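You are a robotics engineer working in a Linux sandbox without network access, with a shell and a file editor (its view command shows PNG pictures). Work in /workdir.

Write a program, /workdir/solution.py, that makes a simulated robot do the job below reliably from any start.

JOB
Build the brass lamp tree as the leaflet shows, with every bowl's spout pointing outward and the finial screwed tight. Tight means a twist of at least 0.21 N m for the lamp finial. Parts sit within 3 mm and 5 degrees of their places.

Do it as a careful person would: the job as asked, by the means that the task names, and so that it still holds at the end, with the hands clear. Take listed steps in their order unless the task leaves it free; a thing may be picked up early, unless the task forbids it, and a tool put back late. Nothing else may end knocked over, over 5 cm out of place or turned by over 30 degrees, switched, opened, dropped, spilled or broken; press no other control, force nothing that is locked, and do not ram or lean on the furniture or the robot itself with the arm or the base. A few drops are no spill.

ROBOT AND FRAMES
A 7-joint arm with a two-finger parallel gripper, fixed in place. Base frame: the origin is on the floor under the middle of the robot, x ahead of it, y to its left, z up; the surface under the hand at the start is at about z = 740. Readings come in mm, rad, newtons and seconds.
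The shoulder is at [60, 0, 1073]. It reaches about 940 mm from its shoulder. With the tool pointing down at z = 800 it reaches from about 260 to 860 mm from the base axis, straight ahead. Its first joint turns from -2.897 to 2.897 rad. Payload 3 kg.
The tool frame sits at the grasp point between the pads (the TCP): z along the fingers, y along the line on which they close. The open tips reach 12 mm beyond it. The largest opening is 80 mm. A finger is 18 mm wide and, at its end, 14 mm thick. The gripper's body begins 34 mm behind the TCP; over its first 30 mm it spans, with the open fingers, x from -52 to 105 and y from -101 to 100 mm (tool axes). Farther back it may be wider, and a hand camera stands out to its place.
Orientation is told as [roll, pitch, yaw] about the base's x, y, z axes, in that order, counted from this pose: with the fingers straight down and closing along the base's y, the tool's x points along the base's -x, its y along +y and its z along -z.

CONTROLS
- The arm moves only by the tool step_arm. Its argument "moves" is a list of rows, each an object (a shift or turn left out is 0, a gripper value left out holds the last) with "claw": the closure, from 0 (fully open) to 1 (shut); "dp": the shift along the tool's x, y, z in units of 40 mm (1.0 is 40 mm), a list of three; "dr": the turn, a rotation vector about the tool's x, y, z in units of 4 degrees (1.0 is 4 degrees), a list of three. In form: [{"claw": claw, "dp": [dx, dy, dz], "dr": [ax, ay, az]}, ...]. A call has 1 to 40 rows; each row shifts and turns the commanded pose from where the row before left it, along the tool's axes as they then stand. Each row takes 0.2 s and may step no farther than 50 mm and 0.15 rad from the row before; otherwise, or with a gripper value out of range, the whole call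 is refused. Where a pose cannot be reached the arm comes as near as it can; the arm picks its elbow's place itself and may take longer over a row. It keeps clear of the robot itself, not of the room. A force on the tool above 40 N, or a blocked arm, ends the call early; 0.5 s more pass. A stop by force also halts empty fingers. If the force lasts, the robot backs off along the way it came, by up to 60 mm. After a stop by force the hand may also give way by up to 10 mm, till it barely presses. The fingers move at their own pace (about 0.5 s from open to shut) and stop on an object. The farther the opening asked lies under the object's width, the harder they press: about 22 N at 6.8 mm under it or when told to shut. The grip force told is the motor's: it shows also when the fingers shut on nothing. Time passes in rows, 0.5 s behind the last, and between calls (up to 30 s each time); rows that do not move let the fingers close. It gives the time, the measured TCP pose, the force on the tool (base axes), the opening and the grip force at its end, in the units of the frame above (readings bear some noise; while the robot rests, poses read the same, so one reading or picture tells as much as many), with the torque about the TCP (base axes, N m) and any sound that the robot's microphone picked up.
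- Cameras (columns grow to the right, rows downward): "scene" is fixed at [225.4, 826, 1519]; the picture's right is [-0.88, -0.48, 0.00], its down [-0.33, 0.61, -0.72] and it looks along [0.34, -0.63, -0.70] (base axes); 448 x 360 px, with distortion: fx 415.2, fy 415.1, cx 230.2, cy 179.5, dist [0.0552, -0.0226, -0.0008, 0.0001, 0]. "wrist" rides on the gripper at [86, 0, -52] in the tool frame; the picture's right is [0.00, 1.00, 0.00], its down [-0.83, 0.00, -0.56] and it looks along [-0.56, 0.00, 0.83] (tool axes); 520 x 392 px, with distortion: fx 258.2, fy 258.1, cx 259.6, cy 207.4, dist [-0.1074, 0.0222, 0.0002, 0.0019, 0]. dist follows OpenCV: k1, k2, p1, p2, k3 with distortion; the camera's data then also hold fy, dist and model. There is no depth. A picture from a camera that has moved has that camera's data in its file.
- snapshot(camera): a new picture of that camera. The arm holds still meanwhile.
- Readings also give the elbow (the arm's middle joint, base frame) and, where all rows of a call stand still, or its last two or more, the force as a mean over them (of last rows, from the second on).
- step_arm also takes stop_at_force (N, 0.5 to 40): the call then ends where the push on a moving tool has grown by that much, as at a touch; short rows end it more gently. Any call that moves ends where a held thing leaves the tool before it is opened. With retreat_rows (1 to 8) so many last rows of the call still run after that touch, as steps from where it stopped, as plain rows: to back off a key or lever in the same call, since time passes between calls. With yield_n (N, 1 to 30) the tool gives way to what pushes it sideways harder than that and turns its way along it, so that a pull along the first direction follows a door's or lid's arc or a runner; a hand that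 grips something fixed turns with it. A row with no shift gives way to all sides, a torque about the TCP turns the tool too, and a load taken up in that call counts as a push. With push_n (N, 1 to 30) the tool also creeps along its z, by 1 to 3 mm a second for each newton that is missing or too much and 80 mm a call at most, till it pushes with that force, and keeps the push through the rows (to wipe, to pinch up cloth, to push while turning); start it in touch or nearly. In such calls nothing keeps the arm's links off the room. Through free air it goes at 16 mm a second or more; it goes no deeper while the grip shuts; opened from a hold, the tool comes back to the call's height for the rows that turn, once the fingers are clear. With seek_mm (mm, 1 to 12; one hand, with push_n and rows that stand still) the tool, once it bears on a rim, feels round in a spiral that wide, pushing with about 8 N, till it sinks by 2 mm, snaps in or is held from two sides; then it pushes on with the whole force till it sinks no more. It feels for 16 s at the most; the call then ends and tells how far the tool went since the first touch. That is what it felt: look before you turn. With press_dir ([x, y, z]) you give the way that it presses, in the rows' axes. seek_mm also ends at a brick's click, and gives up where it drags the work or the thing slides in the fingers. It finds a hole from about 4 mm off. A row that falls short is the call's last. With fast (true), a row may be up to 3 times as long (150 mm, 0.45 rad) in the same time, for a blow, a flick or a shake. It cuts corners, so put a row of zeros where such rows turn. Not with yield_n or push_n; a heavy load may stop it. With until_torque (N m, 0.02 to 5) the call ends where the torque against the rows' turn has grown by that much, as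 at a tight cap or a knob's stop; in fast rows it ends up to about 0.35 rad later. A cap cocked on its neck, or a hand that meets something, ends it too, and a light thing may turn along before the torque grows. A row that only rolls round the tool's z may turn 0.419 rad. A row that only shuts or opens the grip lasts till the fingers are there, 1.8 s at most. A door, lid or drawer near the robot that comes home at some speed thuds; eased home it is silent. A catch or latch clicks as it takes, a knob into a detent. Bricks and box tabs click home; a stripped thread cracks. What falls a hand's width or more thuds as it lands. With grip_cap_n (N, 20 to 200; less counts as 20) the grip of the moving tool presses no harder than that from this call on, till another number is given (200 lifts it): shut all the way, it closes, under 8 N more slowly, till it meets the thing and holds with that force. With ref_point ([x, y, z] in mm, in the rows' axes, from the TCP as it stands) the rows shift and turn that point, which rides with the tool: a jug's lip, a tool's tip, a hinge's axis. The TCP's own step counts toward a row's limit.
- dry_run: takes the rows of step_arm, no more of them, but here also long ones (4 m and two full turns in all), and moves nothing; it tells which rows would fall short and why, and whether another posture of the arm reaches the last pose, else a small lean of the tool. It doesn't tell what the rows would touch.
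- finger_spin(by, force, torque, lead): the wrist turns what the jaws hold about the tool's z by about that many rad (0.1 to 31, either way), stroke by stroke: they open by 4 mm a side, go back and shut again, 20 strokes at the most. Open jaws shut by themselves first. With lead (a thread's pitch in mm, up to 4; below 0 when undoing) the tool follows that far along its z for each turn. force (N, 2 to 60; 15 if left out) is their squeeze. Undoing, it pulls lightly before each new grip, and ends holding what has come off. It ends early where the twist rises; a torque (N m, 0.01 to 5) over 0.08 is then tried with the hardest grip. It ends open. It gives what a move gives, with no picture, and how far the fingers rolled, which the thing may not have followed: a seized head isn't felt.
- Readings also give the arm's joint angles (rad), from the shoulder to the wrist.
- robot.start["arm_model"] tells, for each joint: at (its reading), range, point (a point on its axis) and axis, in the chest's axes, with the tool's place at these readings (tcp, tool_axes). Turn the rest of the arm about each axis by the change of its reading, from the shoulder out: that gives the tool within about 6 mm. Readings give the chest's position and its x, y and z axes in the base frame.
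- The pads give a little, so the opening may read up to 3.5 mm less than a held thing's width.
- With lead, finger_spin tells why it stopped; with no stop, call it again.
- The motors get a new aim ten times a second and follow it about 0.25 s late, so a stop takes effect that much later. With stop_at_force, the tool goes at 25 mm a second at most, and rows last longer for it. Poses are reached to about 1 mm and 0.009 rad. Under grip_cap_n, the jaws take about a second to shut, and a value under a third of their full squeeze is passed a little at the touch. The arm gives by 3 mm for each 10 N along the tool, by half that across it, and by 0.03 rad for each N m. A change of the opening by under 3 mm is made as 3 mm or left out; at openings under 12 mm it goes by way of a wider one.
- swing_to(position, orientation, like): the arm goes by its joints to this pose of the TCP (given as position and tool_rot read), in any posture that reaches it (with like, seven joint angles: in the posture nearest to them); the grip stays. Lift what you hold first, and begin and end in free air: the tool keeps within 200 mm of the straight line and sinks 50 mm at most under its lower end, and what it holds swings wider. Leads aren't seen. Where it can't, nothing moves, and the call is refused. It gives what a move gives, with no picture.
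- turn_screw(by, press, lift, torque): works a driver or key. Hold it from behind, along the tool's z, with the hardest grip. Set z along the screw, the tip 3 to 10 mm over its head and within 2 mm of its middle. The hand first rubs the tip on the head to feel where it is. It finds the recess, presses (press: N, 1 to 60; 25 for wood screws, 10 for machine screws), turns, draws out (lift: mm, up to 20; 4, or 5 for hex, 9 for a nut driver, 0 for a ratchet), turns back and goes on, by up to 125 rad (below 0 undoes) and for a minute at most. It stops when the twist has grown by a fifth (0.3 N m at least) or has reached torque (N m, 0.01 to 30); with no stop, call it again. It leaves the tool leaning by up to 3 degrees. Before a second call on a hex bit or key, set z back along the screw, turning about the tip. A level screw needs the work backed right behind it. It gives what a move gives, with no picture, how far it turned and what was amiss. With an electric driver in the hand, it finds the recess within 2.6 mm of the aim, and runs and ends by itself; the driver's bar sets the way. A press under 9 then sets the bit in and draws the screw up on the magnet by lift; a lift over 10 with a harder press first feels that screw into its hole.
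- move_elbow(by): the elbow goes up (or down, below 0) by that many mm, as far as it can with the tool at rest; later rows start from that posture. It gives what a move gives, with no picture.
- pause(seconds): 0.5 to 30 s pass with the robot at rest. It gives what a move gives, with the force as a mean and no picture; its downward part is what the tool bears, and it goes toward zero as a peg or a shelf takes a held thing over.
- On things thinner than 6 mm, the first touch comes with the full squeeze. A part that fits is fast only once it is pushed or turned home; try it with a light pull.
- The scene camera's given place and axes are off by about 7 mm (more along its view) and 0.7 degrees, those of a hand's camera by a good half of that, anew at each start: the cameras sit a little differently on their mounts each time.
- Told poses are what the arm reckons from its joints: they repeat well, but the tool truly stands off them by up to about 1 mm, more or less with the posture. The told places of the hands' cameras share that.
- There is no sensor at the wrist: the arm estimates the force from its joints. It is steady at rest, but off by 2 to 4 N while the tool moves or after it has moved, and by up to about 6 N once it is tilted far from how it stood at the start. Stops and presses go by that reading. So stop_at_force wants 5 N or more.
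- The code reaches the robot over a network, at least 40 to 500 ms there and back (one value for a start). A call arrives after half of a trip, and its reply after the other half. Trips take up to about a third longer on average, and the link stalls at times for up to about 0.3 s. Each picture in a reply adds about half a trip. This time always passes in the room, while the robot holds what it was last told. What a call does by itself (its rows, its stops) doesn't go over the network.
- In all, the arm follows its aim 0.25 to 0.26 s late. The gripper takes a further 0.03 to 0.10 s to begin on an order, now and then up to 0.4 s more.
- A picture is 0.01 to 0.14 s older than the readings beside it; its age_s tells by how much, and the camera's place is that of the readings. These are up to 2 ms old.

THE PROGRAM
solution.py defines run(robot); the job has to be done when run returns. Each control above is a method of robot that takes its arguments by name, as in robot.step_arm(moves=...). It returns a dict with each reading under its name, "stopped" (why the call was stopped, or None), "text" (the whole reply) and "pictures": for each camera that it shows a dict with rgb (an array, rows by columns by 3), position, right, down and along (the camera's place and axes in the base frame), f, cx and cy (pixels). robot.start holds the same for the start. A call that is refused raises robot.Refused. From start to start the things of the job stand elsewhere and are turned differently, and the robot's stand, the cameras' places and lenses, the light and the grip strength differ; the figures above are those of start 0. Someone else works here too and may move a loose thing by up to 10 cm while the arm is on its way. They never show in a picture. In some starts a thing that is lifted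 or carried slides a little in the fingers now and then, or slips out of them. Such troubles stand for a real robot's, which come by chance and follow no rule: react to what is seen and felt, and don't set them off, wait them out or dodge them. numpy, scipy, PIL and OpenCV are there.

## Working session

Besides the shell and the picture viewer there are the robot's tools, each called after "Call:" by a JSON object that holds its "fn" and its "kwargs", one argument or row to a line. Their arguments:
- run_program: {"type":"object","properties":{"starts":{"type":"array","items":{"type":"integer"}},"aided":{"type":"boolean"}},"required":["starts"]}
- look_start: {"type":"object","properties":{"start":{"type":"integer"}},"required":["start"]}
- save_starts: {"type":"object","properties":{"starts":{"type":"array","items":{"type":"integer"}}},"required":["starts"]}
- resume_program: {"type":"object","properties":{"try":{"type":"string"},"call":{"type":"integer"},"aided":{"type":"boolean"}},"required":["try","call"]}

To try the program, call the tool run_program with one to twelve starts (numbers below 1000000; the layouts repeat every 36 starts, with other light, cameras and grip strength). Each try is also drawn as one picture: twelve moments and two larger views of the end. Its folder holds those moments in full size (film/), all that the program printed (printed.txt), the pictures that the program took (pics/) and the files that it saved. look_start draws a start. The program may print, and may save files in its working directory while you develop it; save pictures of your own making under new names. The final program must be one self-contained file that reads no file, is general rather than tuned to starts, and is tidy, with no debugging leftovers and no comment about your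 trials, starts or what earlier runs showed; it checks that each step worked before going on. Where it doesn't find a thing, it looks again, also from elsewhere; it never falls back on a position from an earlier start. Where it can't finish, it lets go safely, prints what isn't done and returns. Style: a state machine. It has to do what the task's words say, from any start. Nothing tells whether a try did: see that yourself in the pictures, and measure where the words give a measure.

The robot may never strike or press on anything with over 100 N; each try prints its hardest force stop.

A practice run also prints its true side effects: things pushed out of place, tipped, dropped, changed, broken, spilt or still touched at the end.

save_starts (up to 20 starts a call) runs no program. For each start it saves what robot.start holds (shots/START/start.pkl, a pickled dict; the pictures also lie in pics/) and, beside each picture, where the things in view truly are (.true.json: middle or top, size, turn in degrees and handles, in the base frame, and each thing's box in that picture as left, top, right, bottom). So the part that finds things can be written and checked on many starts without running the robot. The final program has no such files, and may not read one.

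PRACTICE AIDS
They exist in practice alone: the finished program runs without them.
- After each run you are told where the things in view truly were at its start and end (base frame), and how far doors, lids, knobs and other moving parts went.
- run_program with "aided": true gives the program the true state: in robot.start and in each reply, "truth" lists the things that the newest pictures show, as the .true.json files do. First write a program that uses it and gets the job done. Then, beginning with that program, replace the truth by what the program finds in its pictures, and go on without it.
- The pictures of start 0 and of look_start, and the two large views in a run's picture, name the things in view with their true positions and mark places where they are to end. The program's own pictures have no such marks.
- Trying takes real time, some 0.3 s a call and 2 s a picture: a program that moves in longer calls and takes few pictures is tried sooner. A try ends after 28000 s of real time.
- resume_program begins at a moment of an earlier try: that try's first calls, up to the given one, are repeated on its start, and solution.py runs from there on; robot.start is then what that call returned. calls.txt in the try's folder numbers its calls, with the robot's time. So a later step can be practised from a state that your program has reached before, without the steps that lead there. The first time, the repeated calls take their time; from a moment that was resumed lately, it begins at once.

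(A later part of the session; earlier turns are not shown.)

```bash
cd /workdir; cat src/80_builder.py
```

```text
# --------------------------------------------------------------------------
# The job, as a state machine. Each state is a method that returns the next state.
# --------------------------------------------------------------------------
SURVEY = [(450, 0, 80), (450, -45, 80), (760, -39, 70), (760, -13, 70), (760, 13, 70), (760, 39, 70), (450, 45, 80)]
SPOUT_ERROR = 2.5 * DEG     # a bowl that is turned by more than this is put right
RING_ERROR = 1.3            # and so is a cross whose play has let its rings stray by more than this
TIGHT, FIRM, TUG = 0.23, 0.26, 0.4      # N m: the least twist to be felt at the finial, the first asked, and the last
SHORT_SPIN = 1.5            # rad; longer spins on a finial that is home would walk the lamp out of the fingers
TIME_LIMIT = 5400.0         # s


class GiveUp(Exception):
    """A step has failed too often."""


class Builder:
    def __init__(self, robot):
        self.arm, self.scene = Arm(robot), Scene()
        self.pilot = Pilot(self.arm, self.scene)
        self.planner = Planner(self.pilot)
        camera = robot.start['pictures']['scene']
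        watched = camera['position'] + camera['along'] * (self.scene.table - camera['position'][2]) / camera['along'][2]
        self.ahead = heading(watched - self.arm.joints.shoulder)
        self.tries = collections.Counter()
        self.finger_views = []
        self.views, self.searched = [], []      # the newest pictures of the table, and the spots in them looked at closely
        self.misses = 0                         # how many of those spots held no part
        self.roomy = set()                      # parts that the lamp will not hem in
        self.inspected = self.twist_felt = self.screwed = self.tight = False
        self.move = self.place = None           # the move under way, and where it ends
        self.taken, self.width = np.eye(4), 0   # the tool's pose as it took the part, and the opening since
        self.slide = 0.0                        # how high over its place the part is let go

    def run(self):
        state = self.calibrate
        try:
            while state:
                if self.arm.clock > TIME_LIMIT:
                    raise GiveUp('as it takes too long')
                try:
                    state = state()
                except (Trouble, self.arm.robot.Refused) as trouble:
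                    self.count('getting on after "%s"' % trouble, 8)
                    state = self.recover
        except GiveUp as reason:
            self.give_up(reason)

    def count(self, step, most):
        """Counts the tries at a step while the lamp stays as it is."""
        key = step, len(self.scene.built)
        self.tries[key] += 1
        if self.tries[key] > most:
            raise GiveUp(step)
        return self.tries[key]

    def tried(self, step):
        return self.tries[step, len(self.scene.built)]

    def over_table(self, reach, bearing):
        return self.arm.joints.shoulder * [1, 1, 0] + level(self.ahead + bearing) * reach + EZ * self.scene.table

    # ---- finding things

    def calibrate(self):
        """Finds how the camera sits on the hand, from pictures of the fingers."""
        arm, views = self.arm, []
        self.scene.furnish()
        self.pilot.go(shifted(arm.aim, EZ * max(self.scene.table + 305 - arm.aim[2, 3], 0)), step=30, rest=0)
        self.pilot.reach_pose(hand(self.over_table(330, 0) + 270 * EZ, self.ahead + np.pi, 20 * DEG))
        for width in (15, 45, WIDEST):
            arm.grip(width)
            views.insert(0, arm.look())
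        calibrate(arm.lens, views, reaches=(20, 16, 12, 8, 6, 4, 3, 2, 1.5))
        self.finger_views = views
        return self.survey

    def survey(self):
        """Looks over the whole table, each time from other places."""
        scene, again = self.scene, self.count('finding all parts', 10) - 1
        self.views, self.searched, self.misses, self.inspected, self.roomy = [], [], 0, False, set()
        self.arm.grip(WIDEST)
        for reach, bearing, slope in SURVEY:
            bearing = (bearing + (0, 12, -12)[again % 3]) * DEG
            target = self.over_table(reach - 50 * (again % 2), bearing)
            with contextlib.suppress(Unreachable):
                self.pilot.reach_pose(looking(target, 410, self.ahead + bearing + np.pi, slope * DEG))
                self.views.append(self.arm.look())
        find_furniture(scene, self.views)
        if scene.built:
            self.views += self.pilot.views_of(4, scene.foot.frame[:3, 3], (300, 340), (40, 48, 56), scene.built + [scene.foot])
        scene.loose = [part for part in scene.loose if is_there(scene, self.views, part)]
        return self.examine if scene.built else self.sight_foot

    def sight_foot(self):
        """Finds the foot exactly, first from above and then from lower down, and the turn of its square rod."""
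        scene, views = self.scene, []

        def view_of_rod(distances, slopes, unlike, **options):
            view = self.pilot.view_of(apply(scene.foot.frame, 140 * EZ), distances, slopes, unlike, [scene.foot], **options)
            if fit(FOOT_SHAPE, scene.foot.frame, [view], (3, 3, 2, 0.3, 0.3, 0.05))[1] < SEEN:
                raise Trouble('the foot is not where it was')
            return view

        view_of_rod((240, 270), (62, 70), ())
        for _ in range(3):
            views.append(view_of_rod((170, 200), (42, 35, 50), views))
        foot = fit(FOOT_SHAPE, scene.foot.frame, views, (3, 3, 2, 0.05, 0.05, 0.05))[0]
        foot, support = best_fit(rod_shape(SHOULDER), [foot @ spin(angle * DEG) for angle in range(0, 90, 6)], views,
                                 (0.5, 0.5, 0.1, 0.02, 0.02, 5), (3, 2, 1.5))
        if support < SEEN:
            raise Trouble('the rod is not where the foot is')
        scene.stand_foot(calibrate(self.arm.lens, self.finger_views, views, pose(foot[:3, 3]) @ spin(heading(foot[:3, 0]))))
        for _ in range(3):
            corners, views = heading(scene.foot.frame[:3, 0]) + np.arange(45, 360, 90) * DEG, []
            for _ in corners:
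                views.append(view_of_rod((135, 155, 180), (33, 40, 47), views, sides=corners))
            angle = np.median([rod_turn(view, scene.foot.frame) for view in views])
            scene.foot.frame = scene.foot.frame @ spin(angle)
            if abs(angle) < 2 * DEG:
                break
        return self.examine

    def examine(self):
        """Takes a close look at the nearest thing that is not yet known."""
        scene = self.scene
        wanted = [kind for kind in KINDS if len(scene.all_of(kind)) < kind.count]
        found = sightings(scene, self.views, wanted, self.searched)
        scene.unknown = scene.blocks(found)
        if not found or self.misses > 8:
            return self.survey if wanted and self.tried('finding all parts') < 3 else self.choose
        spot, kinds = min(found, key=lambda sighting: np.linalg.norm(sighting[0] - self.arm.tool[:3, 3]))
        distances = (210, 260) if isinstance(kinds[0], Cross) else (150, 190, 240)
        self.searched.append(spot)
        self.arm.grip(WIDEST)
        part = None
        with contextlib.suppress(Unreachable):
            views = [self.pilot.view_of(spot, distances, (75, 85, 62, 50))]
            for slopes in (45, 55, 38, 70), (38, 45, 55, 70):
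                views.append(self.pilot.view_of(spot, distances, slopes, views))
                part, sure = identify(scene, views, spot, kinds)
                if sure:
                    break
        if part:
            scene.loose.append(part)
        self.misses += not part
        return self.examine

    def lose(self, part, view):
        """A part is not where it was thought to be: the search begins with this view."""
        self.count('keeping track of the ' + part.kind.name, 10)
        self.inspected &= part not in self.scene.built
        self.scene.forget(part)
        self.views, self.searched, self.misses = [view], [], 0
        return self.examine

    # ---- bringing a part to its place

    def choose(self):
        """Decides what to do next. Before the lamp grows, it clears away the parts that the lamp would hem in."""
        scene, kind = self.scene, self.scene.next_kind()
        if scene.built and not self.inspected:
            return self.inspect
        if kind is None:
            return self.finish if self.screwed else self.check_finial
        nearest_first = sorted(scene.loose, key=lambda part: np.linalg.norm(part.middle - scene.foot.middle))
        for part in nearest_first:
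            if part.kind is not kind and part not in self.roomy and self.tried('moving parts aside') < 12:
                self.move = self.planner.clearing(part)
                if self.move:
                    self.count('moving parts aside', 12)
                    return self.pick
                self.roomy.add(part)
        parts = sorted((part for part in nearest_first if part.kind is kind),
                       key=lambda part: (not scene.under_lamp(part.middle), -tilt(part.frame)))
        if not parts:
            return self.survey
        self.count('mounting the ' + kind.name, 14)
        self.move = next(filter(None, map(self.planner.next_move, parts)), None)
        if not self.move:
            scene.loose = [part for part in scene.loose if part not in parts]
            raise Trouble('there is no way to take the ' + kind.name)
        return self.pick

    def pick(self):
        """Looks at the part once more from just above, and closes the fingers on it."""
        arm, pilot, scene, part, hold = self.arm, self.pilot, self.scene, self.move.part, self.move.hold
        tool = part.frame @ hold.tool
        out = pilot.way_out(tool, scene.built)
        self.planner.used.append(tool)
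        arm.grip(pilot.opening(tool, hold.width, part))
        pilot.reach_pose(shifted(tool, out * APPROACH))
        view = arm.look()
        seen = settle(scene, part.kind, part.frame, [view], (2, 2, 0.3, 1, 1, 1), 0, [part])
        shift = seen.middle - part.middle
        if seen.support < SEEN or np.linalg.norm(shift) > 4 or part.kind.turned_by(seen.frame, part.frame) > 10 * DEG:
            return self.lose(part, view)
        part.frame = shifted(part.frame, shift * [1, 1, 0]) if isinstance(part.kind, Bowl) else seen.frame
        tool = shifted(tool, shift * [1, 1, 0])
        strays = scene.blocks(sightings(scene, [view], [BRASS, COPPER], self.searched))
        if np.isinf(crowding(strays, sweep([tool], out * APPROACH), hand_boxes(arm.width))[0]) and not self.tried('finding strays'):
            self.count('finding strays', 1)
            return self.survey
        pilot.go(shifted(tool, out * 28), step=15, rest=0)
        arm.home_in(shifted(tool, out * 28))
        if arm.line(shifted(arm.aim, -out * 28), step=5, stop_at_force=12) or gap(arm.tool, tool)[0] < 3:
            arm.grip(0)
        if arm.claw < 1 or not max(hold.width - 14, 3) < arm.width < hold.width + 5:
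            arm.grip(view.width)
            pilot.go(shifted(tool, out * APPROACH))
            return self.lose(part, arm.look())
        pilot.held, pilot.grip, self.taken, self.width = part, inverse(arm.tool) @ part.frame, arm.tool, arm.width
        if part in scene.built:
            return self.adjust
        scene.forget(part)
        pilot.go(shifted(arm.aim, out * (APPROACH + 10)), step=12)
        self.feel(arm.look(), 0.7)
        return self.carry

    def feel(self, view, sag):
        """Finds how the part sits between the fingers, and tells whether it has slid in them.
        If their opening has changed, only a very good fit will do."""
        pilot, kind = self.pilot, self.pilot.held.kind
        if pilot.dropped():
            raise Trouble('the %s has slipped out' % kind.name)
        frame, support = find_in_fingers(kind, pilot.grip, view, sag)
        if support < (SEEN if abs(view.width - self.width) < 2 else 0.55):
            raise Trouble('the %s has turned in the fingers' % kind.name)
        distance, angle = gap(view.tool @ pilot.grip @ pose(kind.shape.middle), frame @ pose(kind.shape.middle))
        pilot.grip, self.width = inverse(view.tool) @ frame, view.width
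        return distance > 2.5 or angle > 5 * DEG

    def carry(self):
        """Takes the part to the best of its places for the way it sits in the fingers."""
        pilot, part = self.pilot, self.pilot.held
        hold = Grasp(inverse(pilot.grip), self.arm.width + 1, 0)
        spots = self.scene.free_spots(part, pilot.joints.shoulder)
        for places in [self.move.places] + [self.planner.table_places(part, spot, part.frame) for spot in spots]:
            cost, slides = self.planner.placing(part, places, [hold], self.scene.built)
            if np.isfinite(cost.min()):
                self.place, self.slide = places[cost.argmin()], slides.flat[cost.argmin()]
                pilot.reach_pose(self.tool_at(self.place.entry + (25 if self.place.base else APPROACH)))
                return self.aim
        raise Trouble('there is no place for the ' + part.kind.name)

    def tool_at(self, height):
        """The tool's pose with the held part so high over its place."""
        return shifted(self.place.frame, height * EZ) @ inverse(self.pilot.grip)

    def aim(self):
        """Looks at the part, and at what is to take it."""
        scene, kind = self.scene, self.pilot.held.kind
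        self.count('aiming the ' + kind.name, 20)
        if self.place.base:
            self.place = min(self.move.places, key=lambda place: sum(gap(place.frame, self.place.frame)))
            self.pilot.go(self.lookout(), step=12)
        view, place = self.arm.look(), self.place
        if self.feel(view, 2):
            return self.carry
        if place.base:
            find = find_rod if place.base is scene.foot else find_cross
            base, support = find(scene, place.base, [view], [(kind.shape, view.tool @ self.pilot.grip)])
            if support < 0.22:
                raise Trouble('the %s is not where it was' % place.base.kind.name)
            self.place = place._replace(frame=base @ inverse(place.base.frame) @ place.frame)
            if isinstance(kind, Bowl) and support > 0.45:
                scene.turn_cross(place.base, base)
                self.move = self.move._replace(places=self.planner.targets(kind, scene.built))
        return self.lower

    def lookout(self):
        """A pose near the way in from which the camera sees it past the held part; the rod, from the side."""
        pilot, place, on_rod = self.pilot, self.place, self.place.base is self.scene.foot
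        mouth = apply(place.base.frame, ROD_TOP * EZ) if on_rod else apply(place.frame, PEG * EZ)
        points = mouth + np.vstack([circle(4, 0, 6), circle(4, -12 * on_rod, 6)])
        over, view = self.tool_at(place.entry + 25), self.finger_views[0].at_width(self.arm.width)
        free = view.free([(pilot.held.kind.shape, view.tool @ pilot.grip)])
        shifts = [level(side * DEG) * reach for reach in (15, 30, 45, 60, 75) for side in range(0, 360, 30)]
        for tool in [over] + [shifted(over, shift) for shift in shifts]:
            aslant = not on_rod or unit(apply(tool, CAMERA_IN_TOOL[:3, 3]) - mouth)[2] < np.cos(20 * DEG)
            shown = view.read(free, view.project(apply(view.tool @ inverse(tool), points))[0]).all()
            if aslant and shown and pilot.goes_straight(tool):
                return tool
        return over

    def lower(self):
        """Lowers the part by feel. One that catches seeks its way in; failing that, it is lifted and aimed again."""
        arm, place, kind = self.arm, self.place, self.pilot.held.kind
        down = max(3, place.entry - 27)     # from here on, nothing is left to catch on
        if not arm.home_in(self.tool_at(place.entry + 5)):
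            raise Trouble('the arm was stopped on its way')
        self.sink()
        if place.base and self.short_by() > max(down, place.entry - 5):
            arm.seek(4)
            self.sink()
        for twist in (4, -8) if isinstance(kind, Cross) and place.base else ():
            if down < self.short_by() < place.entry - 5:
                self.pilot.go(turned(shifted(arm.aim, 6 * EZ), twist * DEG * EZ, place.frame[:3, 3]), step=6)
                self.sink()
        if self.pilot.dropped():
            raise Trouble('the %s has slipped out' % kind.name)
        if place.base and self.short_by() > down:
            self.pilot.go(shifted(arm.aim, EZ * (place.entry + 20 - self.short_by())), step=10)
            if self.count('putting in the ' + kind.name, 9) % 3 == 0:
                raise Trouble('the %s does not go in' % kind.name)
            return self.aim
        if place.base and isinstance(kind, Bowl):
            self.straighten(place.base)
        return self.release

    def sink(self):
        """Goes down until the part is in its place, or until a touch keeps it from getting any farther."""
        before = np.inf
        while self.short_by() < before - 3:
            before = self.short_by()
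            if self.arm.line(shifted(self.arm.aim, EZ * (self.slide - before)), step=2.5 if before < 25 else 4, stop_at_force=9):
                break

    def short_by(self):
        return (self.arm.tool @ self.pilot.grip - self.place.frame)[2, 3]

    def straighten(self, cross):
        """With a held bowl in one of its rings, draws a cross to the middle of its play on the rod."""
        vector, pivot = -self.scene.turn_of(cross) * EZ, cross.frame[:3, 3]
        if abs(vector[2]) * cross.kind.span > 0.6 and not self.scene.clamped:
            self.arm.home_in(turned(self.arm.tool, vector, pivot))
            self.place = self.place._replace(frame=turned(self.place.frame, vector, pivot))
            self.scene.turn_cross(cross, turned(cross.frame, vector, pivot))

    def adjust(self):
        """Puts right a part that is held where it sits on the lamp: down in its seat, with its spout outward."""
        arm, pilot, scene, part = self.arm, self.pilot, self.scene, self.pilot.held
        self.feel(arm.look(), 0.7)
        part.frame = arm.tool @ pilot.grip
        self.place = scene.seat_of(part)
        if scene.is_seated(part):
            pilot.go(turned(arm.aim, -scene.turn_of(part) * EZ, part.frame[:3, 3]), step=8, about=pilot.grip[:3, 3])
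        else:
            arm.line(self.tool_at(0), step=3, about=pilot.grip[:3, 3], stop_at_force=14)
        scene.forget(part)
        if isinstance(part.kind, Bowl):
            self.straighten(self.place.base)
        return self.release

    def release(self):
        arm, pilot, part = self.arm, self.pilot, self.pilot.held
        out = pilot.way_out(arm.aim, self.scene.built) * APPROACH
        arm.grip(pilot.opening(arm.aim, arm.width + 2, part))
        pilot.held, part.frame = None, self.place.frame
        (self.scene.built if self.place.base else self.scene.loose).append(part)
        if self.place.base:
            part.frame = self.scene.in_seat(part)
        pilot.go(shifted(arm.aim, out), step=10)
        return self.check_lamp if self.place.base else self.check_table

    def check_table(self):
        """Looks whether the part has come to rest on the table as it should."""
        part, view = self.move.part, self.arm.look()
        self.roomy.discard(part)
        seen = settle(self.scene, part.kind, part.frame, [view], (2, 2, 0.3, 2, 2, 4), without=[part])
        at_rest = np.abs(part.kind.tilts - tilt(seen.frame)).min() < 0.1
        if seen.support < 0.5 or np.linalg.norm(seen.middle - part.middle) > 4 or not at_rest:
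            return self.lose(part, view)
        part.frame = seen.frame
        return self.choose

    def check_lamp(self):
        """Looks whether the part sits in its seat. When the last bowl of a cross does, the whole lamp is due for a look."""
        part = self.move.part
        if isinstance(part.kind, Bowl) and self.scene.next_kind() is not part.kind:
            self.inspected = False
        return self.look_over(part, [self.arm.look()]) or self.choose

    def look_over(self, part, views):
        """The state that puts right what is amiss with a part of the lamp, or None. A doubt is settled by closer views."""
        scene, is_bowl = self.scene, isinstance(part.kind, Bowl)
        lenience = 1 + self.tried('putting a part right') / 6
        for closer in False, True:
            if closer:
                distances, slopes = ((150, 190), (68, 60, 78, 50)) if is_bowl else ((190, 230), (40, 50, 32, 60))
                views = self.pilot.views_of(2, part.middle, distances, slopes, [part])
            shown = find_on_lamp(scene, part, views)
            if shown and scene.is_seated(part) and not (is_bowl and abs(scene.turn_of(part)) > SPOUT_ERROR * lenience):
                return None
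        return self.put_right([part]) if shown else self.lose(part, views[0])

    def put_right(self, parts):
        """Chooses the easiest of some parts to be taken hold of and adjusted."""
        self.count('putting a part right', 10)
        self.move = min(filter(None, map(self.planner.adjusting, parts)), key=lambda move: move.cost, default=None)
        if not self.move:
            raise Trouble('there is no way to put the %s right' % parts[0].kind.name)
        return self.pick

    # ---- finishing

    def inspect(self):
        """Looks over all the rings and bowls of the lamp, and at how its crosses stand."""
        scene = self.scene
        self.count('inspecting the lamp', 14)
        self.arm.grip(WIDEST)
        top = apply(scene.foot.frame, EZ * (max(part.frame[2, 3] for part in scene.built) - scene.table - 20))
        views = self.pilot.views_of(2, top, (230, 260), (78, 70, 85), scene.built + [scene.foot])
        find_lamp(scene, views)
        for cross, kind in [(cross, kind) for cross in scene.built for kind in (BRASS, COPPER) if cross.kind is kind.cross]:
            frame, support = find_cross(scene, cross, views)
            if support > SEEN:
                scene.turn_cross(cross, frame)
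            if len(scene.all_of(kind)) < kind.count:
                unlisted = [Part(kind, seat.frame) for seat in scene.seats(kind, scene.built)]
                scene.built += [part for part in unlisted
                                if is_there(scene, views, part) and find_on_lamp(scene, part, views) and part.support > 0.45]
            bowls = [part for part in scene.built if part.kind is kind]
            for bowl in bowls:
                state = self.look_over(bowl, views)
                if state:
                    return state
            stray = abs(scene.turn_of(cross)) * cross.kind.span
            if len(bowls) == kind.count and not scene.clamped and stray > RING_ERROR * (1 + self.tried('putting a part right') / 6):
                return self.put_right(bowls)
        self.inspected = True
        return self.choose

    def check_finial(self):
        """Looks from two sides how far down the finial is. It is tight once it is home and its twist has been felt."""
        scene, finial = self.scene, self.scene.all_of(FINIAL)[0]
        views = self.pilot.views_of(2, finial.middle, (150, 190), (35, 45, 55), [finial])
        find_lamp(scene, views)
        if not find_on_lamp(scene, finial, views):
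            return self.lose(finial, views[0])
        self.tight = self.twist_felt and not self.turns_left(finial)
        if not self.tight and self.tried('screwing down the finial') < 7:
            return self.screw
        self.screwed, self.inspected = True, False
        return self.choose

    def turns_left(self, finial):
        """How many turns the finial stands over its home; none if that is too little to be seen."""
        height = finial.frame[2, 3] - self.scene.table - FINIAL_HOME
        return min(round(height / THREAD_PITCH), FINIAL_TURNS) if height > 1.5 else 0

    def screw(self):
        """Takes the finial from above, with the palm just clear of its tip, spins it down and twists it tight."""
        arm, pilot, scene, finial = self.arm, self.pilot, self.scene, self.scene.all_of(FINIAL)[0]
        twist = FIRM if self.count('screwing down the finial', 7) == 1 else TIGHT
        tools = np.array([hand(apply(finial.frame, 20 * EZ), side * DEG) for side in range(0, 360, 10)])
        angles, cost = pilot.postures(tools, scene.obstacles([finial]), 55 * EZ)
        best = np.argmin(cost + np.abs(angles[:, 6] - arm.joints.middle_roll))
        arm.grip(44)
        pilot.reach(shifted(tools[best], 55 * EZ), angles[best])
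        view = arm.look()
        find_lamp(scene, [view])
        frame, support = fit(FINIAL.shape, finial.frame, [view], (2, 2, 0.2, 0.1, 0.1, 0.1), others=scene.drawn([finial]))
        tool = pose(apply(frame if support > SEEN else finial.frame, 20 * EZ), tools[best][:3, :3])
        arm.home_in(shifted(tool, 25 * EZ))
        if not arm.line(shifted(arm.aim, -25 * EZ), step=5, stop_at_force=12) and gap(arm.tool, tool)[0] > 4:
            raise Trouble('the fingers do not get round the finial')
        scene.clamped, self.twist_felt, left = True, False, 2 * np.pi * self.turns_left(finial)
        for _ in range(5):
            if left > SHORT_SPIN / 2:
                left -= arm.spin(min(left, 13), TUG)[0]
        if any(arm.spin(SHORT_SPIN, twist)[1] for _ in range(5)):
            arm.spin(SHORT_SPIN, TUG)
            arm.spin(SHORT_SPIN, TUG)
            self.twist_felt = True
        arm.grip(44)
        pilot.go(shifted(arm.aim, 55 * EZ), step=10)
        return self.check_finial

    def finish(self):
        self.pilot.reach_pose(hand(self.over_table(350, 0) + 320 * EZ, self.ahead + np.pi))
        print('The lamp tree is built, %s.' % ('and its finial is tight' if self.tight else 'but its finial is not tight'))

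    # ---- troubles

    def recover(self):
        """Sets down what is held, gets the hand into free air, and takes stock."""
        self.let_go()
        return self.survey if self.finger_views else self.calibrate

    def let_go(self):
        """Leaves a held part on the lamp if it sits there, else on a free spot of the table, and lifts the hand."""
        arm, pilot, scene = self.arm, self.pilot, self.scene
        if pilot.held and not pilot.dropped():
            if pilot.held not in scene.built:
                pilot.rise()
                pilot.set_down(self.taken)
            arm.grip(arm.width + 12)
        pilot.held = None
        pilot.rise()

    def give_up(self, reason):
        with contextlib.suppress(Trouble, self.arm.robot.Refused):
            self.let_go()
        missing = [(kind.count - sum(part.kind is kind for part in self.scene.built), kind.name) for kind in KINDS]
        print('Not finished: gave up %s.' % reason)
        print('Not mounted:', ', '.join('%d x %s' % item for item in missing if item[0]) or 'nothing')
        if not self.tight:
            print('The finial is not screwed tight.')


def run(robot):
    Builder(robot).run()
```

```bash
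cd /workdir; cat src/66_finding.py
```

```text
# --------------------------------------------------------------------------
# Finding things: roughly on a chart made of several views, then exactly in close views.
# --------------------------------------------------------------------------
SEEN = 0.33     # the least support of a fit that counts


class Chart:
    """The tints of some views, laid onto a level plane round the robot. Known things are left out."""
    CELL, CELLS = 3.0, 700

    def __init__(self, views, height, known=()):
        self.corner = np.array([-self.CELL * self.CELLS / 2] * 2 + [height])
        sums = np.zeros((len(TINTS) + 1, self.CELLS, self.CELLS), np.float32)
        for view in views:
            weight = view.free(known) * view.steepness ** 4
            seen = view.camera[:3, :3].T @ np.c_[EX * self.CELL, EY * self.CELL, self.corner - view.camera[:3, 3]]
            ahead = seen[2, 0] * np.arange(self.CELLS) + seen[2, 1] * np.arange(self.CELLS)[:, None] + seen[2, 2] > 0
            for total, image in zip(sums, [1, *view.tints.values()]):
                total += cv2.warpPerspective(weight * image, view.lens.matrix @ seen, total.shape,
                                             flags=cv2.INTER_LINEAR | cv2.WARP_INVERSE_MAP) * ahead
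        self.tints = dict(zip(TINTS, sums[1:] / (sums[0] + 0.01)))

    def spot(self, cells):
        return self.corner + np.asarray(cells) @ np.eye(2, 3) * self.CELL

    def area(self, points):
        """1 within the convex hull of some points."""
        cells = cv2.convexHull(((points - self.corner)[:, :2] / self.CELL).astype(np.float32))[:, 0]
        return painted((self.CELLS, self.CELLS), [(cells, 1)])

    def table_outline(self, known):
        """The outline of the cloth that shows, joined to the one known so far."""
        cloth = cv2.morphologyEx((self.tints['cloth'] > 0.5).astype(np.uint8), cv2.MORPH_OPEN, np.ones((5, 5)))
        outlines = cv2.findContours(cloth, cv2.RETR_EXTERNAL, cv2.CHAIN_APPROX_SIMPLE)[0]
        if not outlines:
            raise Trouble('the table is not in sight')
        corners = np.vstack([self.spot(max(outlines, key=cv2.contourArea)[:, 0]), known])
        return corners[ConvexHull(corners[:, :2]).vertices]

    def match(self, image, pattern, angles=(0,)):
        """Where a pattern of (points, weight) patches fits the image best, and the mean weighted value there."""
        half = int(max(np.linalg.norm(points[:, :2], axis=1).max() for points, _ in pattern) / self.CELL) + 1
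        best = -np.inf, None
        for angle in angles:
            patches = [((apply(spin(angle), points)[:, :2] / self.CELL + half).astype(np.float32), weight)
                       for points, weight in pattern]
            kernel = painted((2 * half + 1,) * 2, [(cv2.convexHull(cells)[:, 0], weight) for cells, weight in patches])
            _, score, _, cell = cv2.minMaxLoc(cv2.filter2D(image, -1, kernel / np.abs(kernel).sum()))
            if score > best[0]:
                best = score, shifted(spin(angle), self.spot(cell))
        return best


def find_furniture(scene, views):
    """Enters the table's outline, the foot, the boards and the leaflet into the scene."""
    chart = Chart(views, scene.table + 8)
    scene.outline = chart.table_outline(scene.outline)
    tints, on_table = chart.tints, chart.area(scene.outline)
    score, foot = chart.match((tints['brass'] - tints['cloth'] - tints['wood']) * on_table, [(circle(73, 0), 1)])
    if score < 0.6:
        raise Trouble('the foot is not in sight')
    if scene.built:
        find_lamp(scene, views, [foot[:3, 3]])
    else:
        scene.foot = Part(FOOT, fit(FOOT_SHAPE, shifted(foot, -8 * EZ), views, (6, 6, 1, 0.1, 0.1, 0.1))[0])

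    half = BOARD_SIDE / 2
    board_shape = Shape([cuboid((-half, -half, -1), (half, half, 0))])
    wood, boards = (tints['wood'] - tints['cloth']) * on_table, []
    while True:
        score, board = chart.match(wood, [(board_shape.points, 1)], np.arange(0, 90, 3) * DEG)
        if score < 0.6:
            break
        wood *= 1 - chart.area(apply(board, board_shape.points))
        board = shifted(board, EZ * (BOARD_THICKNESS - 8))
        boards.append(fit(board_shape, board, views, (6, 6, 0.1, 0.05, 0.05, 3), others=scene.drawn())[0])
    scene.boards = max(boards, scene.boards, key=len)

    half = LEAFLET_WIDTH / 2
    foot_line = [(cuboid((-25, -half - 25, 0), (20, half + 25, 0)), -1), (cuboid((0, -half, 0), (40, half, 0)), 1)]
    angles = heading(foot[:3, 3]) + np.arange(-45, 46, 3) * DEG
    score, leaflet = chart.match((tints['grey'] - tints['cloth']) * on_table, foot_line, angles)
    if score > 0.4 and scene.leaflet is None:
        leaflet = shifted(leaflet, -8 * EZ) @ spin(LEAFLET_LEAN, EY)
        scene.leaflet = best_fit(LEAFLET_SHAPE, [leaflet @ pose(EY * aside) for aside in range(-60, 61, 20)], views,
                                 (8, 8, 0.5, 0.1, 0.1, 3), (8, 5, 3, 2), scene.drawn())[0]
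    scene.furnish()


def find_lamp(scene, views, spots=()):
    """Follows the lamp if it has been shifted or turned as a whole, by more than a picture may err or a loose
    cross may turn. Spots are other places where it may stand."""
    foot = scene.foot.frame
    shape = Shape([apply(inverse(foot) @ part.frame, part.kind.shape.points[piece])
                   for part in [scene.foot, *scene.built] for piece in part.kind.shape.pieces])
    frame, support = fit(shape, foot, views, (3, 3, 0.1, 0.02, 0.02, 3), (8, 6, 4, 3, 2, 1.5))
    if support < 0.4:
        guesses = [pose([*spot[:2], scene.table], foot[:3, :3]) @ spin(angle * DEG)
                   for spot in [foot[:3, 3], *spots] for angle in range(-40, 41, 10)]
        moved, better = best_fit(shape, guesses, views, (10, 10, 0.1, 0.02, 0.02, 6), (20, 16, 12, 8, 6, 4, 3, 2, 1.5))
        if better > support + 0.1:
            frame, support = moved, better
    shift, angle = (frame - foot)[:3, 3] * [1, 1, 0], wrap(heading(frame[:3, 0]) - heading(foot[:3, 0]))
    if support > SEEN:
        scene.move_lamp(shifted(foot, shift * (np.linalg.norm(shift) > 2)) @ spin(angle * (scene.clamped or abs(angle) > 7 * DEG)))
    return support


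def rod_turn(view, foot):
    """By how much the square rod is turned against a pose of the foot, from where its nearest corner shows
    between the two beside it."""
    eye, reach = apply(inverse(foot), view.camera[:3, 3]), 4 * np.sqrt(2)
    across = np.arange(-8, 8, 0.04)
    grid = np.arange(100, 175)[:, None, None] * EZ + across[:, None] * level(heading(eye) + np.pi / 2)
    strip = cv2.remap(view.colour, view.project(apply(foot, grid))[0].astype(np.float32), None, cv2.INTER_CUBIC)
    slope = np.linalg.norm(np.gradient(cv2.GaussianBlur(strip, (0, 0), 4), across, axis=1), axis=2).mean(0)
    left, corner, right = (np.argmax(slope * inside) for inside in (across < -4, np.abs(across) < 2, across > 4))
    aside = (across[corner] - (across[left] + across[right]) / 2) * (1 - reach / np.linalg.norm(eye[:2]))
    return wrap(heading(eye) + np.arcsin(aside / reach) - np.pi / 4, np.pi / 2)


def sightings(scene, views, kinds, searched=()):
    """Spots with metal that no known thing accounts for, each with the kinds of part that it may be."""
    chart = Chart(views, scene.table + 18, scene.drawn())
    open_area = chart.area(scene.outline)
    open_area = cv2.erode(open_area, np.ones((11, 11)))
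    for spot in searched:
        open_area *= 1 - chart.area(spot + circle(25, 0))
    crosses = [kind for kind in kinds if isinstance(kind, Cross)]
    for kind in crosses:
        pattern = [(kind.shape.points[piece], 1) for piece in kind.shape.pieces]
        score, frame = chart.match(chart.tints['brass'] * open_area, pattern, np.arange(0, 90, 5) * DEG)
        if score > 0.3 and all(np.linalg.norm(frame[:3, 3] - spot) > 25 for spot in searched):
            return [(frame[:3, 3], crosses + [kind for kind in kinds if kind.metal == 'brass' and kind not in crosses])]
    found = []
    for metal in ('brass', 'copper'):
        image = chart.tints[metal] * open_area
        suspects = [kind for kind in kinds if kind.metal == metal and kind not in crosses]
        while suspects and len(found) < 24:
            score, frame = chart.match(image, [(circle(20, 0), 0.3), (circle(13, 0), 1)])
            if score < 0.25:
                break
            image *= 1 - chart.area(apply(frame, circle(32, 0)))
            found.append((frame[:3, 3], suspects))
    return found


def evidence(view, metal, known):
    """Above 0 where a view shows this metal, below 0 where it shows something else, 0 where it can't tell."""
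    others = sum(view.tints[name] for name in TINTS if name not in (metal, 'grey'))
    return (view.tints[metal] - others) * view.free(known, 1)


def gain(views, images, shape, frame):
    """The evidence within a shape's silhouettes, in square mm."""
    return sum((image * view.silhouette(shape, frame)).sum() * (view.project(apply(frame, shape.middle))[1] / view.lens.focus) ** 2
               for view, image in zip(views, images))


def is_there(scene, views, part):
    """Whether the views show a part's metal where it is thought to be; true too where they can't tell."""
    shown = area = 0
    for view in views:
        inside = view.silhouette(*part.drawn) * view.free(scene.drawn([part]), 1)
        shown, area = shown + (inside * view.tints[part.kind.metal]).sum(), area + inside.sum()
    return area < 150 or shown > 0.3 * area


def rough_poses(scene, kind, views, images, spot, reach=24.0):
    """Each rest of a kind at its best place near a spot of the table, by falling evidence."""
    steps = np.arange(-reach, reach + 1, 2)
    shifts = np.array(list(itertools.product(steps, steps, (0, 6, 11, BOARD_THICKNESS))))
    lowest, highest = scene.bearing(spot + shifts, kind)
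    shifts = shifts[(lowest - 1 < spot[2] + shifts[:, 2]) & (spot[2] + shifts[:, 2] < highest + 1)]
    gains = np.zeros((len(kind.rests), len(shifts)))
    for view, image in zip(views, images):
        centre, depth = view.project(spot + 15 * EZ)
        scale = min(1.0, 0.8 * depth / view.lens.focus)
        moves = np.round((view.project(spot + 15 * EZ + shifts)[0] - centre) * scale).astype(int)
        half, slack = int((kind.shape.radius + 12) * 1.3 * scale * view.lens.focus / depth), np.abs(moves).max()
        to_patch = np.c_[np.eye(2) * scale, half + slack - centre * scale]
        patch = cv2.warpAffine(cv2.GaussianBlur(image, (0, 0), 0.5 / scale), to_patch, (2 * (half + slack) + 1,) * 2)
        for row, rest in zip(gains, kind.rests):
            hulls = view.hulls(kind.shape, shifted(rest, spot))
            template = painted((2 * half + 1,) * 2, [((corners - centre) * scale + half, 1) for corners, _ in hulls])
            sums = cv2.matchTemplate(patch, template, cv2.TM_CCORR)
            row += sums[moves[:, 1] + slack, moves[:, 0] + slack] * (depth / view.lens.focus / scale) ** 2
    return [(gains[k].max(), shifted(kind.rests[k], spot + shifts[gains[k].argmax()])) for k in np.argsort(-gains.max(1))]


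def aim_spout(kind, frame, views, spread, known, within):
    """Tries a fitted bowl at other turns about its axis, up to so many degrees, and fits it again at the best."""
    turns = [frame @ spin(roll * DEG) for roll in range(-within, within + 1, 2 if within < 45 else 3)]
    frame = best_fit(kind.shape, turns, views, (0.3, 0.3, 0.3, 0.5, 0.5, 0.5), (2,), known)[0]
    return fit(kind.shape, frame, views, spread, (2, 1.5, 1.5), known)


def settle(scene, kind, guess, views, spread=(4, 4, 4, 10, 10, 10), within=12, without=()):
    """Fits a part that rests on something. One that stands all but upright is taken to be upright."""
    known = scene.drawn(without)
    frame, support = fit(kind.shape, guess, views, spread, (6, 5, 4, 3, 2, 1.5), known)
    if isinstance(kind, Cross) and tilt(frame) > 2 * DEG:
        frame, support = fit(kind.shape, frame, views, spread, (10, 8, 6, 4, 3, 2, 1.5), known)
    if isinstance(kind, Bowl) and within:
        frame, support = aim_spout(kind, frame, views, spread, known, within)
    if tilt(frame) < 8 * DEG:
        upright = turned(frame, np.cross(frame[:3, 2], EZ), apply(frame, kind.shape.middle))
        upright, also = fit(kind.shape, upright, views, (2, 2, spread[2], 0.02, 0.02, 5), (3, 2, 1.5), known)
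        if also > support - 0.04:
            frame, support = upright, also
    if not kind.symmetry and tilt(frame) > 8 * DEG:
        frame = frame @ spin(heading(-frame[2, :2]))
    return Part(kind, frame, support)


def identify(scene, views, spot, kinds):
    """The part that accounts best for what the views show at a spot, or None, and whether it is beyond doubt."""
    images = {metal: [evidence(view, metal, scene.drawn()) for view in views] for metal in {kind.metal for kind in kinds}}
    spot = np.array([*spot[:2], scene.table])
    guesses = [(value, kind, frame) for kind in kinds
               for value, frame in rough_poses(scene, kind, views, images[kind.metal], spot)]
    guesses.sort(key=lambda guess: -guess[0])
    most, tried = max(guesses[0][0], 300), []
    for value, kind, guess in guesses:
        rivals = [frame for other, frame in tried if other is kind and abs(tilt(frame) - tilt(guess)) < 0.1]
        if value > 0.7 * most and len(rivals) < 4 and all(kind.turned_by(guess, frame) > 30 * DEG for frame in rivals):
            tried.append((kind, guess))

    def merit(part):
        lowest, highest = scene.bearing(part.middle, part.kind)
        bottom = part.kind.lowest(part.frame)
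        afloat = max(bottom - highest, lowest - bottom, 2) - 2
        return part.support + gain(views, images[part.kind.metal], *part.drawn) / most - afloat / 30

    parts = sorted((settle(scene, kind, guess, views, within=0) for kind, guess in tried), key=merit, reverse=True)
    parts = [settle(scene, part.kind, part.frame, views, within=within) for part, within in zip(parts, (180, 20, 20))]
    parts.sort(key=merit, reverse=True)
    if not parts or parts[0].support < 0.3:
        return None, False
    best = parts[0]
    rivals = [merit(part) for part in parts if part.kind is not best.kind or 15 * DEG < best.kind.turned_by(part.frame, best.frame)]
    return best, best.support > 0.45 and (best.kind is STEM or merit(best) > max(rivals, default=0) + 0.08)


def find_in_fingers(kind, grip, view, sag):
    """The pose of a held part and its support. It keeps close to the grip, and sags by about so many mm at most,
    unless the picture is clearly better explained by its having slid or turned."""
    guess, axes = view.tool @ grip, view.tool[:3, :3]
    frame, support = fit(kind.shape, guess, [view], (0.7, 0.7, sag, 1, 1, 1.5), (5, 4, 3, 2, 1.5))
    down = -up_the_pads(view.tool)
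    guesses = [shifted(view.tool @ spin(pitch * DEG, EY) @ grip, down * slide + np.cross(down, axes[:, 1]) * aside)
               for slide, aside, pitch in itertools.product((0, 5, 10), (-5, 0, 5), (-20, 0, 20))]
    guesses += [view.tool @ spin(twist * DEG) @ grip for twist in (-30, -15, 15, 30)]
    moved, better = best_fit(kind.shape, guesses, [view], (2, 1, 2, 3, 8, 5), (8, 6, 4, 3, 2, 1.5), (), axes)
    if better > max(support + 0.08, 0.42):
        frame, support = moved, better
    if isinstance(kind, Bowl) and unit(apply(inverse(frame), view.camera[:3, 3]) - 25 * EZ)[2] > np.sin(50 * DEG):
        turned_frame, better = aim_spout(kind, frame, [view], (0.3, 0.3, 0.3, 0.5, 0.5, 3), (), 20)
        if better > support + 0.01:
            frame, support = turned_frame, better
    return frame, support


def find_rod(scene, foot, views, held=()):
    """The pose of the foot that puts its rod where the views show it, and its support. When only the rod's tip
    is left to see, the cross under it tells how far away it is."""
    guess, spread, least = foot.frame, 1.5, 0
    for cross in [part for part in scene.built if part.kind is NARROW]:
        frame, least = find_cross(scene, cross, views, held)
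        guess, spread = shifted(guess, (frame - cross.frame)[:3, 3] * [1, 1, 0]), 0.5
    bottom = max([SHOULDER] + [part.kind.seat + part.kind.shape.points[:, 2].max() for part in scene.built])
    frame, support = fit(rod_shape(bottom), guess, views, (spread, spread, 0.3, 0.02, 0.02, 0.02), (6, 5, 4, 3, 2, 1.5),
                         [*scene.drawn([foot]), *held])
    return (frame, support) if support > SEEN else (guess, max(support, least))


def find_cross(scene, cross, views, held=()):
    """The pose of a cross that lies on its seat, and its support."""
    fits = [fit(cross.kind.shape, scene.in_seat(cross) @ spin(angle * DEG), views, (1, 1, 0.3, 0.2, 0.2, 2),
                (8, 6, 4, 3, 2, 1.5), [*scene.drawn([cross]), *held]) for angle in (0, -4, 4)]
    return max(fits, key=lambda result: result[1] + 0.05 * (result is fits[0]))


def find_on_lamp(scene, part, views):
    """Brings the pose of a part on the lamp up to date, and tells whether the views show it there."""
    kind, known, spread = part.kind, scene.drawn([part]), (2, 2, 0.3, 0.5, 0.5, 3)
    if isinstance(kind, Cross):
        frame, support = find_cross(scene, part, views)
    else:
        depths = np.arange(0, FINIAL.seat - FINIAL_HOME + 1, 1.5) if kind is FINIAL else [0]
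        guesses = [shifted(scene.in_seat(part), -depth * EZ) for depth in depths]
        frame, support = best_fit(kind.shape, guesses, views, spread, (10, 8, 6, 4, 3, 2, 1.5), known)
    if isinstance(kind, Bowl):
        frame, support = aim_spout(kind, frame, views, spread, known, 12 if support > 0.45 else 180)
    if support < 0.45:
        raised = [shifted(frame, height * EZ) for height in np.arange(3, scene.seat_of(part).entry + 3, 4)]
        stuck, better = best_fit(kind.shape, raised, views, (2, 2, 2, 5, 5, 5), (8, 6, 4, 3, 2, 1.5), known)
        if better > max(support + 0.12, 0.42):
            frame, support = stuck, better
    if support > SEEN:
        part.frame, part.support = frame, support
        if scene.is_seated(part) and kind is not FINIAL:
            part.frame = scene.in_seat(part)
    return support > SEEN
```

```bash
cd /workdir/dev; W=170 ./lg 031 171 | grep -v "^ *\(lamp\|whole\|settle\|base\) " | tail -70
```

```text
1899 c953 inspect v214-215 cpu3 
1899 c960 choose v cpu3 brass bowl [455.8 8.9 741.9 y-164.0 t42.2@36] cost 1.2 L12/3 w42 own 0.6 to lamp
 feel v217 d[-0.5 0.5 0. ] r[-0.5 0.2 -0.7] s0.65
1925 c960 pick v216-217 cpu1 w 39.7 F39
1934 c973 carry v cpu0 [612.0 22.0 831.9 y-101.7 t0.0@0] L-30/0 slide 0 cost 0.0
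 feel v218 d[-0. -0.1 -0. ] r[-0.1 -0.2 0.3] s0.63
1935 c976 aim v218-218 cpu1 [611.4 21.8 832.0 y-101.9 t0.1@-86]
1945 c978 lower v cpu0 short 0.9 F [0.5, 0.6, -0.6]
1948 c983 release v cpu0 
1948 c985 check_lamp v219-219 cpu0 
1948 c986 choose v cpu0 
1961 c986 inspect v220-221 cpu4 
1961 c994 choose !! Trouble('there is no way to take the finial')
1969 c994 recover v cpu0 
2031 c995 survey v222-232 cpu11 
2046 c1032 examine v233-234 cpu2 finial [807.8 226.8 760.5 y81.8 t109.1@-98] s0.47
2046 c1039 examine v cpu1 -
2046 c1039 choose v cpu0 
2057 c1039 inspect v235-236 cpu5 
2057 c1046 choose !! Trouble('there is no way to take the finial')
2065 c1046 recover v cpu0 
2129 c1047 survey v237-247 cpu11 
2143 c1085 examine v248-249 cpu2 finial [807.7 226.9 760.6 y81.7 t108.8@-98] s0.46
2143 c1092 examine v cpu1 -
2143 c1092 choose v cpu0 
2155 c1092 inspect v250-251 cpu4 
2155 c1099 choose !! Trouble('there is no way to take the finial')
2162 c1099 recover v cpu0 
2227 c1100 survey v252-262 cpu11 
2248 c1138 examine v263-265 cpu3 finial [807.9 227.0 760.9 y81.6 t108.8@-98] s0.47
2248 c1149 examine v cpu1 -
2248 c1149 choose v cpu0 
2260 c1149 inspect v266-267 cpu5 
2260 c1156 choose !! Trouble('there is no way to take the finial')
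2269 c1156 recover v cpu0 
2332 c1157 survey v268-278 cpu10 
2346 c1195 examine v279-280 cpu2 finial [807.7 227.0 760.6 y81.6 t108.7@-98] s0.47
2346 c1202 examine v cpu1 -
2346 c1202 choose v cpu0 
2358 c1202 inspect v281-282 cpu3 
2358 c1209 choose !! Trouble('there is no way to take the finial')
2364 c1209 recover v cpu0 
2431 c1210 survey v283-293 cpu11 
2445 c1248 examine v294-295 cpu2 finial [807.9 226.9 760.8 y81.8 t108.6@-98] s0.46
2445 c1255 examine v cpu1 -
2445 c1255 choose v cpu0 
2457 c1255 inspect v296-297 cpu5 
2457 c1262 choose !! Trouble('there is no way to take the finial')
2465 c1262 recover v cpu0 
2525 c1263 survey v298-308 cpu8 
2539 c1301 examine v309-310 cpu2 finial [807.6 227.0 760.5 y81.7 t108.7@-98] s0.46
2539 c1308 examine v cpu1 -
2539 c1308 choose v cpu0 
2550 c1308 inspect v311-312 cpu4 
2550 c1315 choose !! Trouble('there is no way to take the finial')
2559 c1315 recover v cpu0 
2625 c1316 survey v313-323 cpu11 
2646 c1354 examine v324-326 cpu3 finial [808.0 226.9 760.6 y81.6 t108.6@-98] s0.48
2646 c1365 examine v cpu1 -
2646 c1365 choose v cpu0 
2657 c1365 inspect v327-328 cpu5 
2657 c1372 choose !! Trouble('there is no way to take the finial')
2666 c1372 recover v cpu0 
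2730 c1373 survey v329-339 cpu11 
2745 c1411 examine v340-341 cpu2 finial [807.8 226.8 760.6 y81.8 t109.0@-98] s0.46
2745 c1418 examine v cpu1 -
2745 c1418 choose v cpu0 
2771 c1418 inspect v342-345 cpu8 
2771 c1430 choose !! Trouble('there is no way to take the finial')
END clock 2776.9 real 4812 pics 345 calls 1431
```

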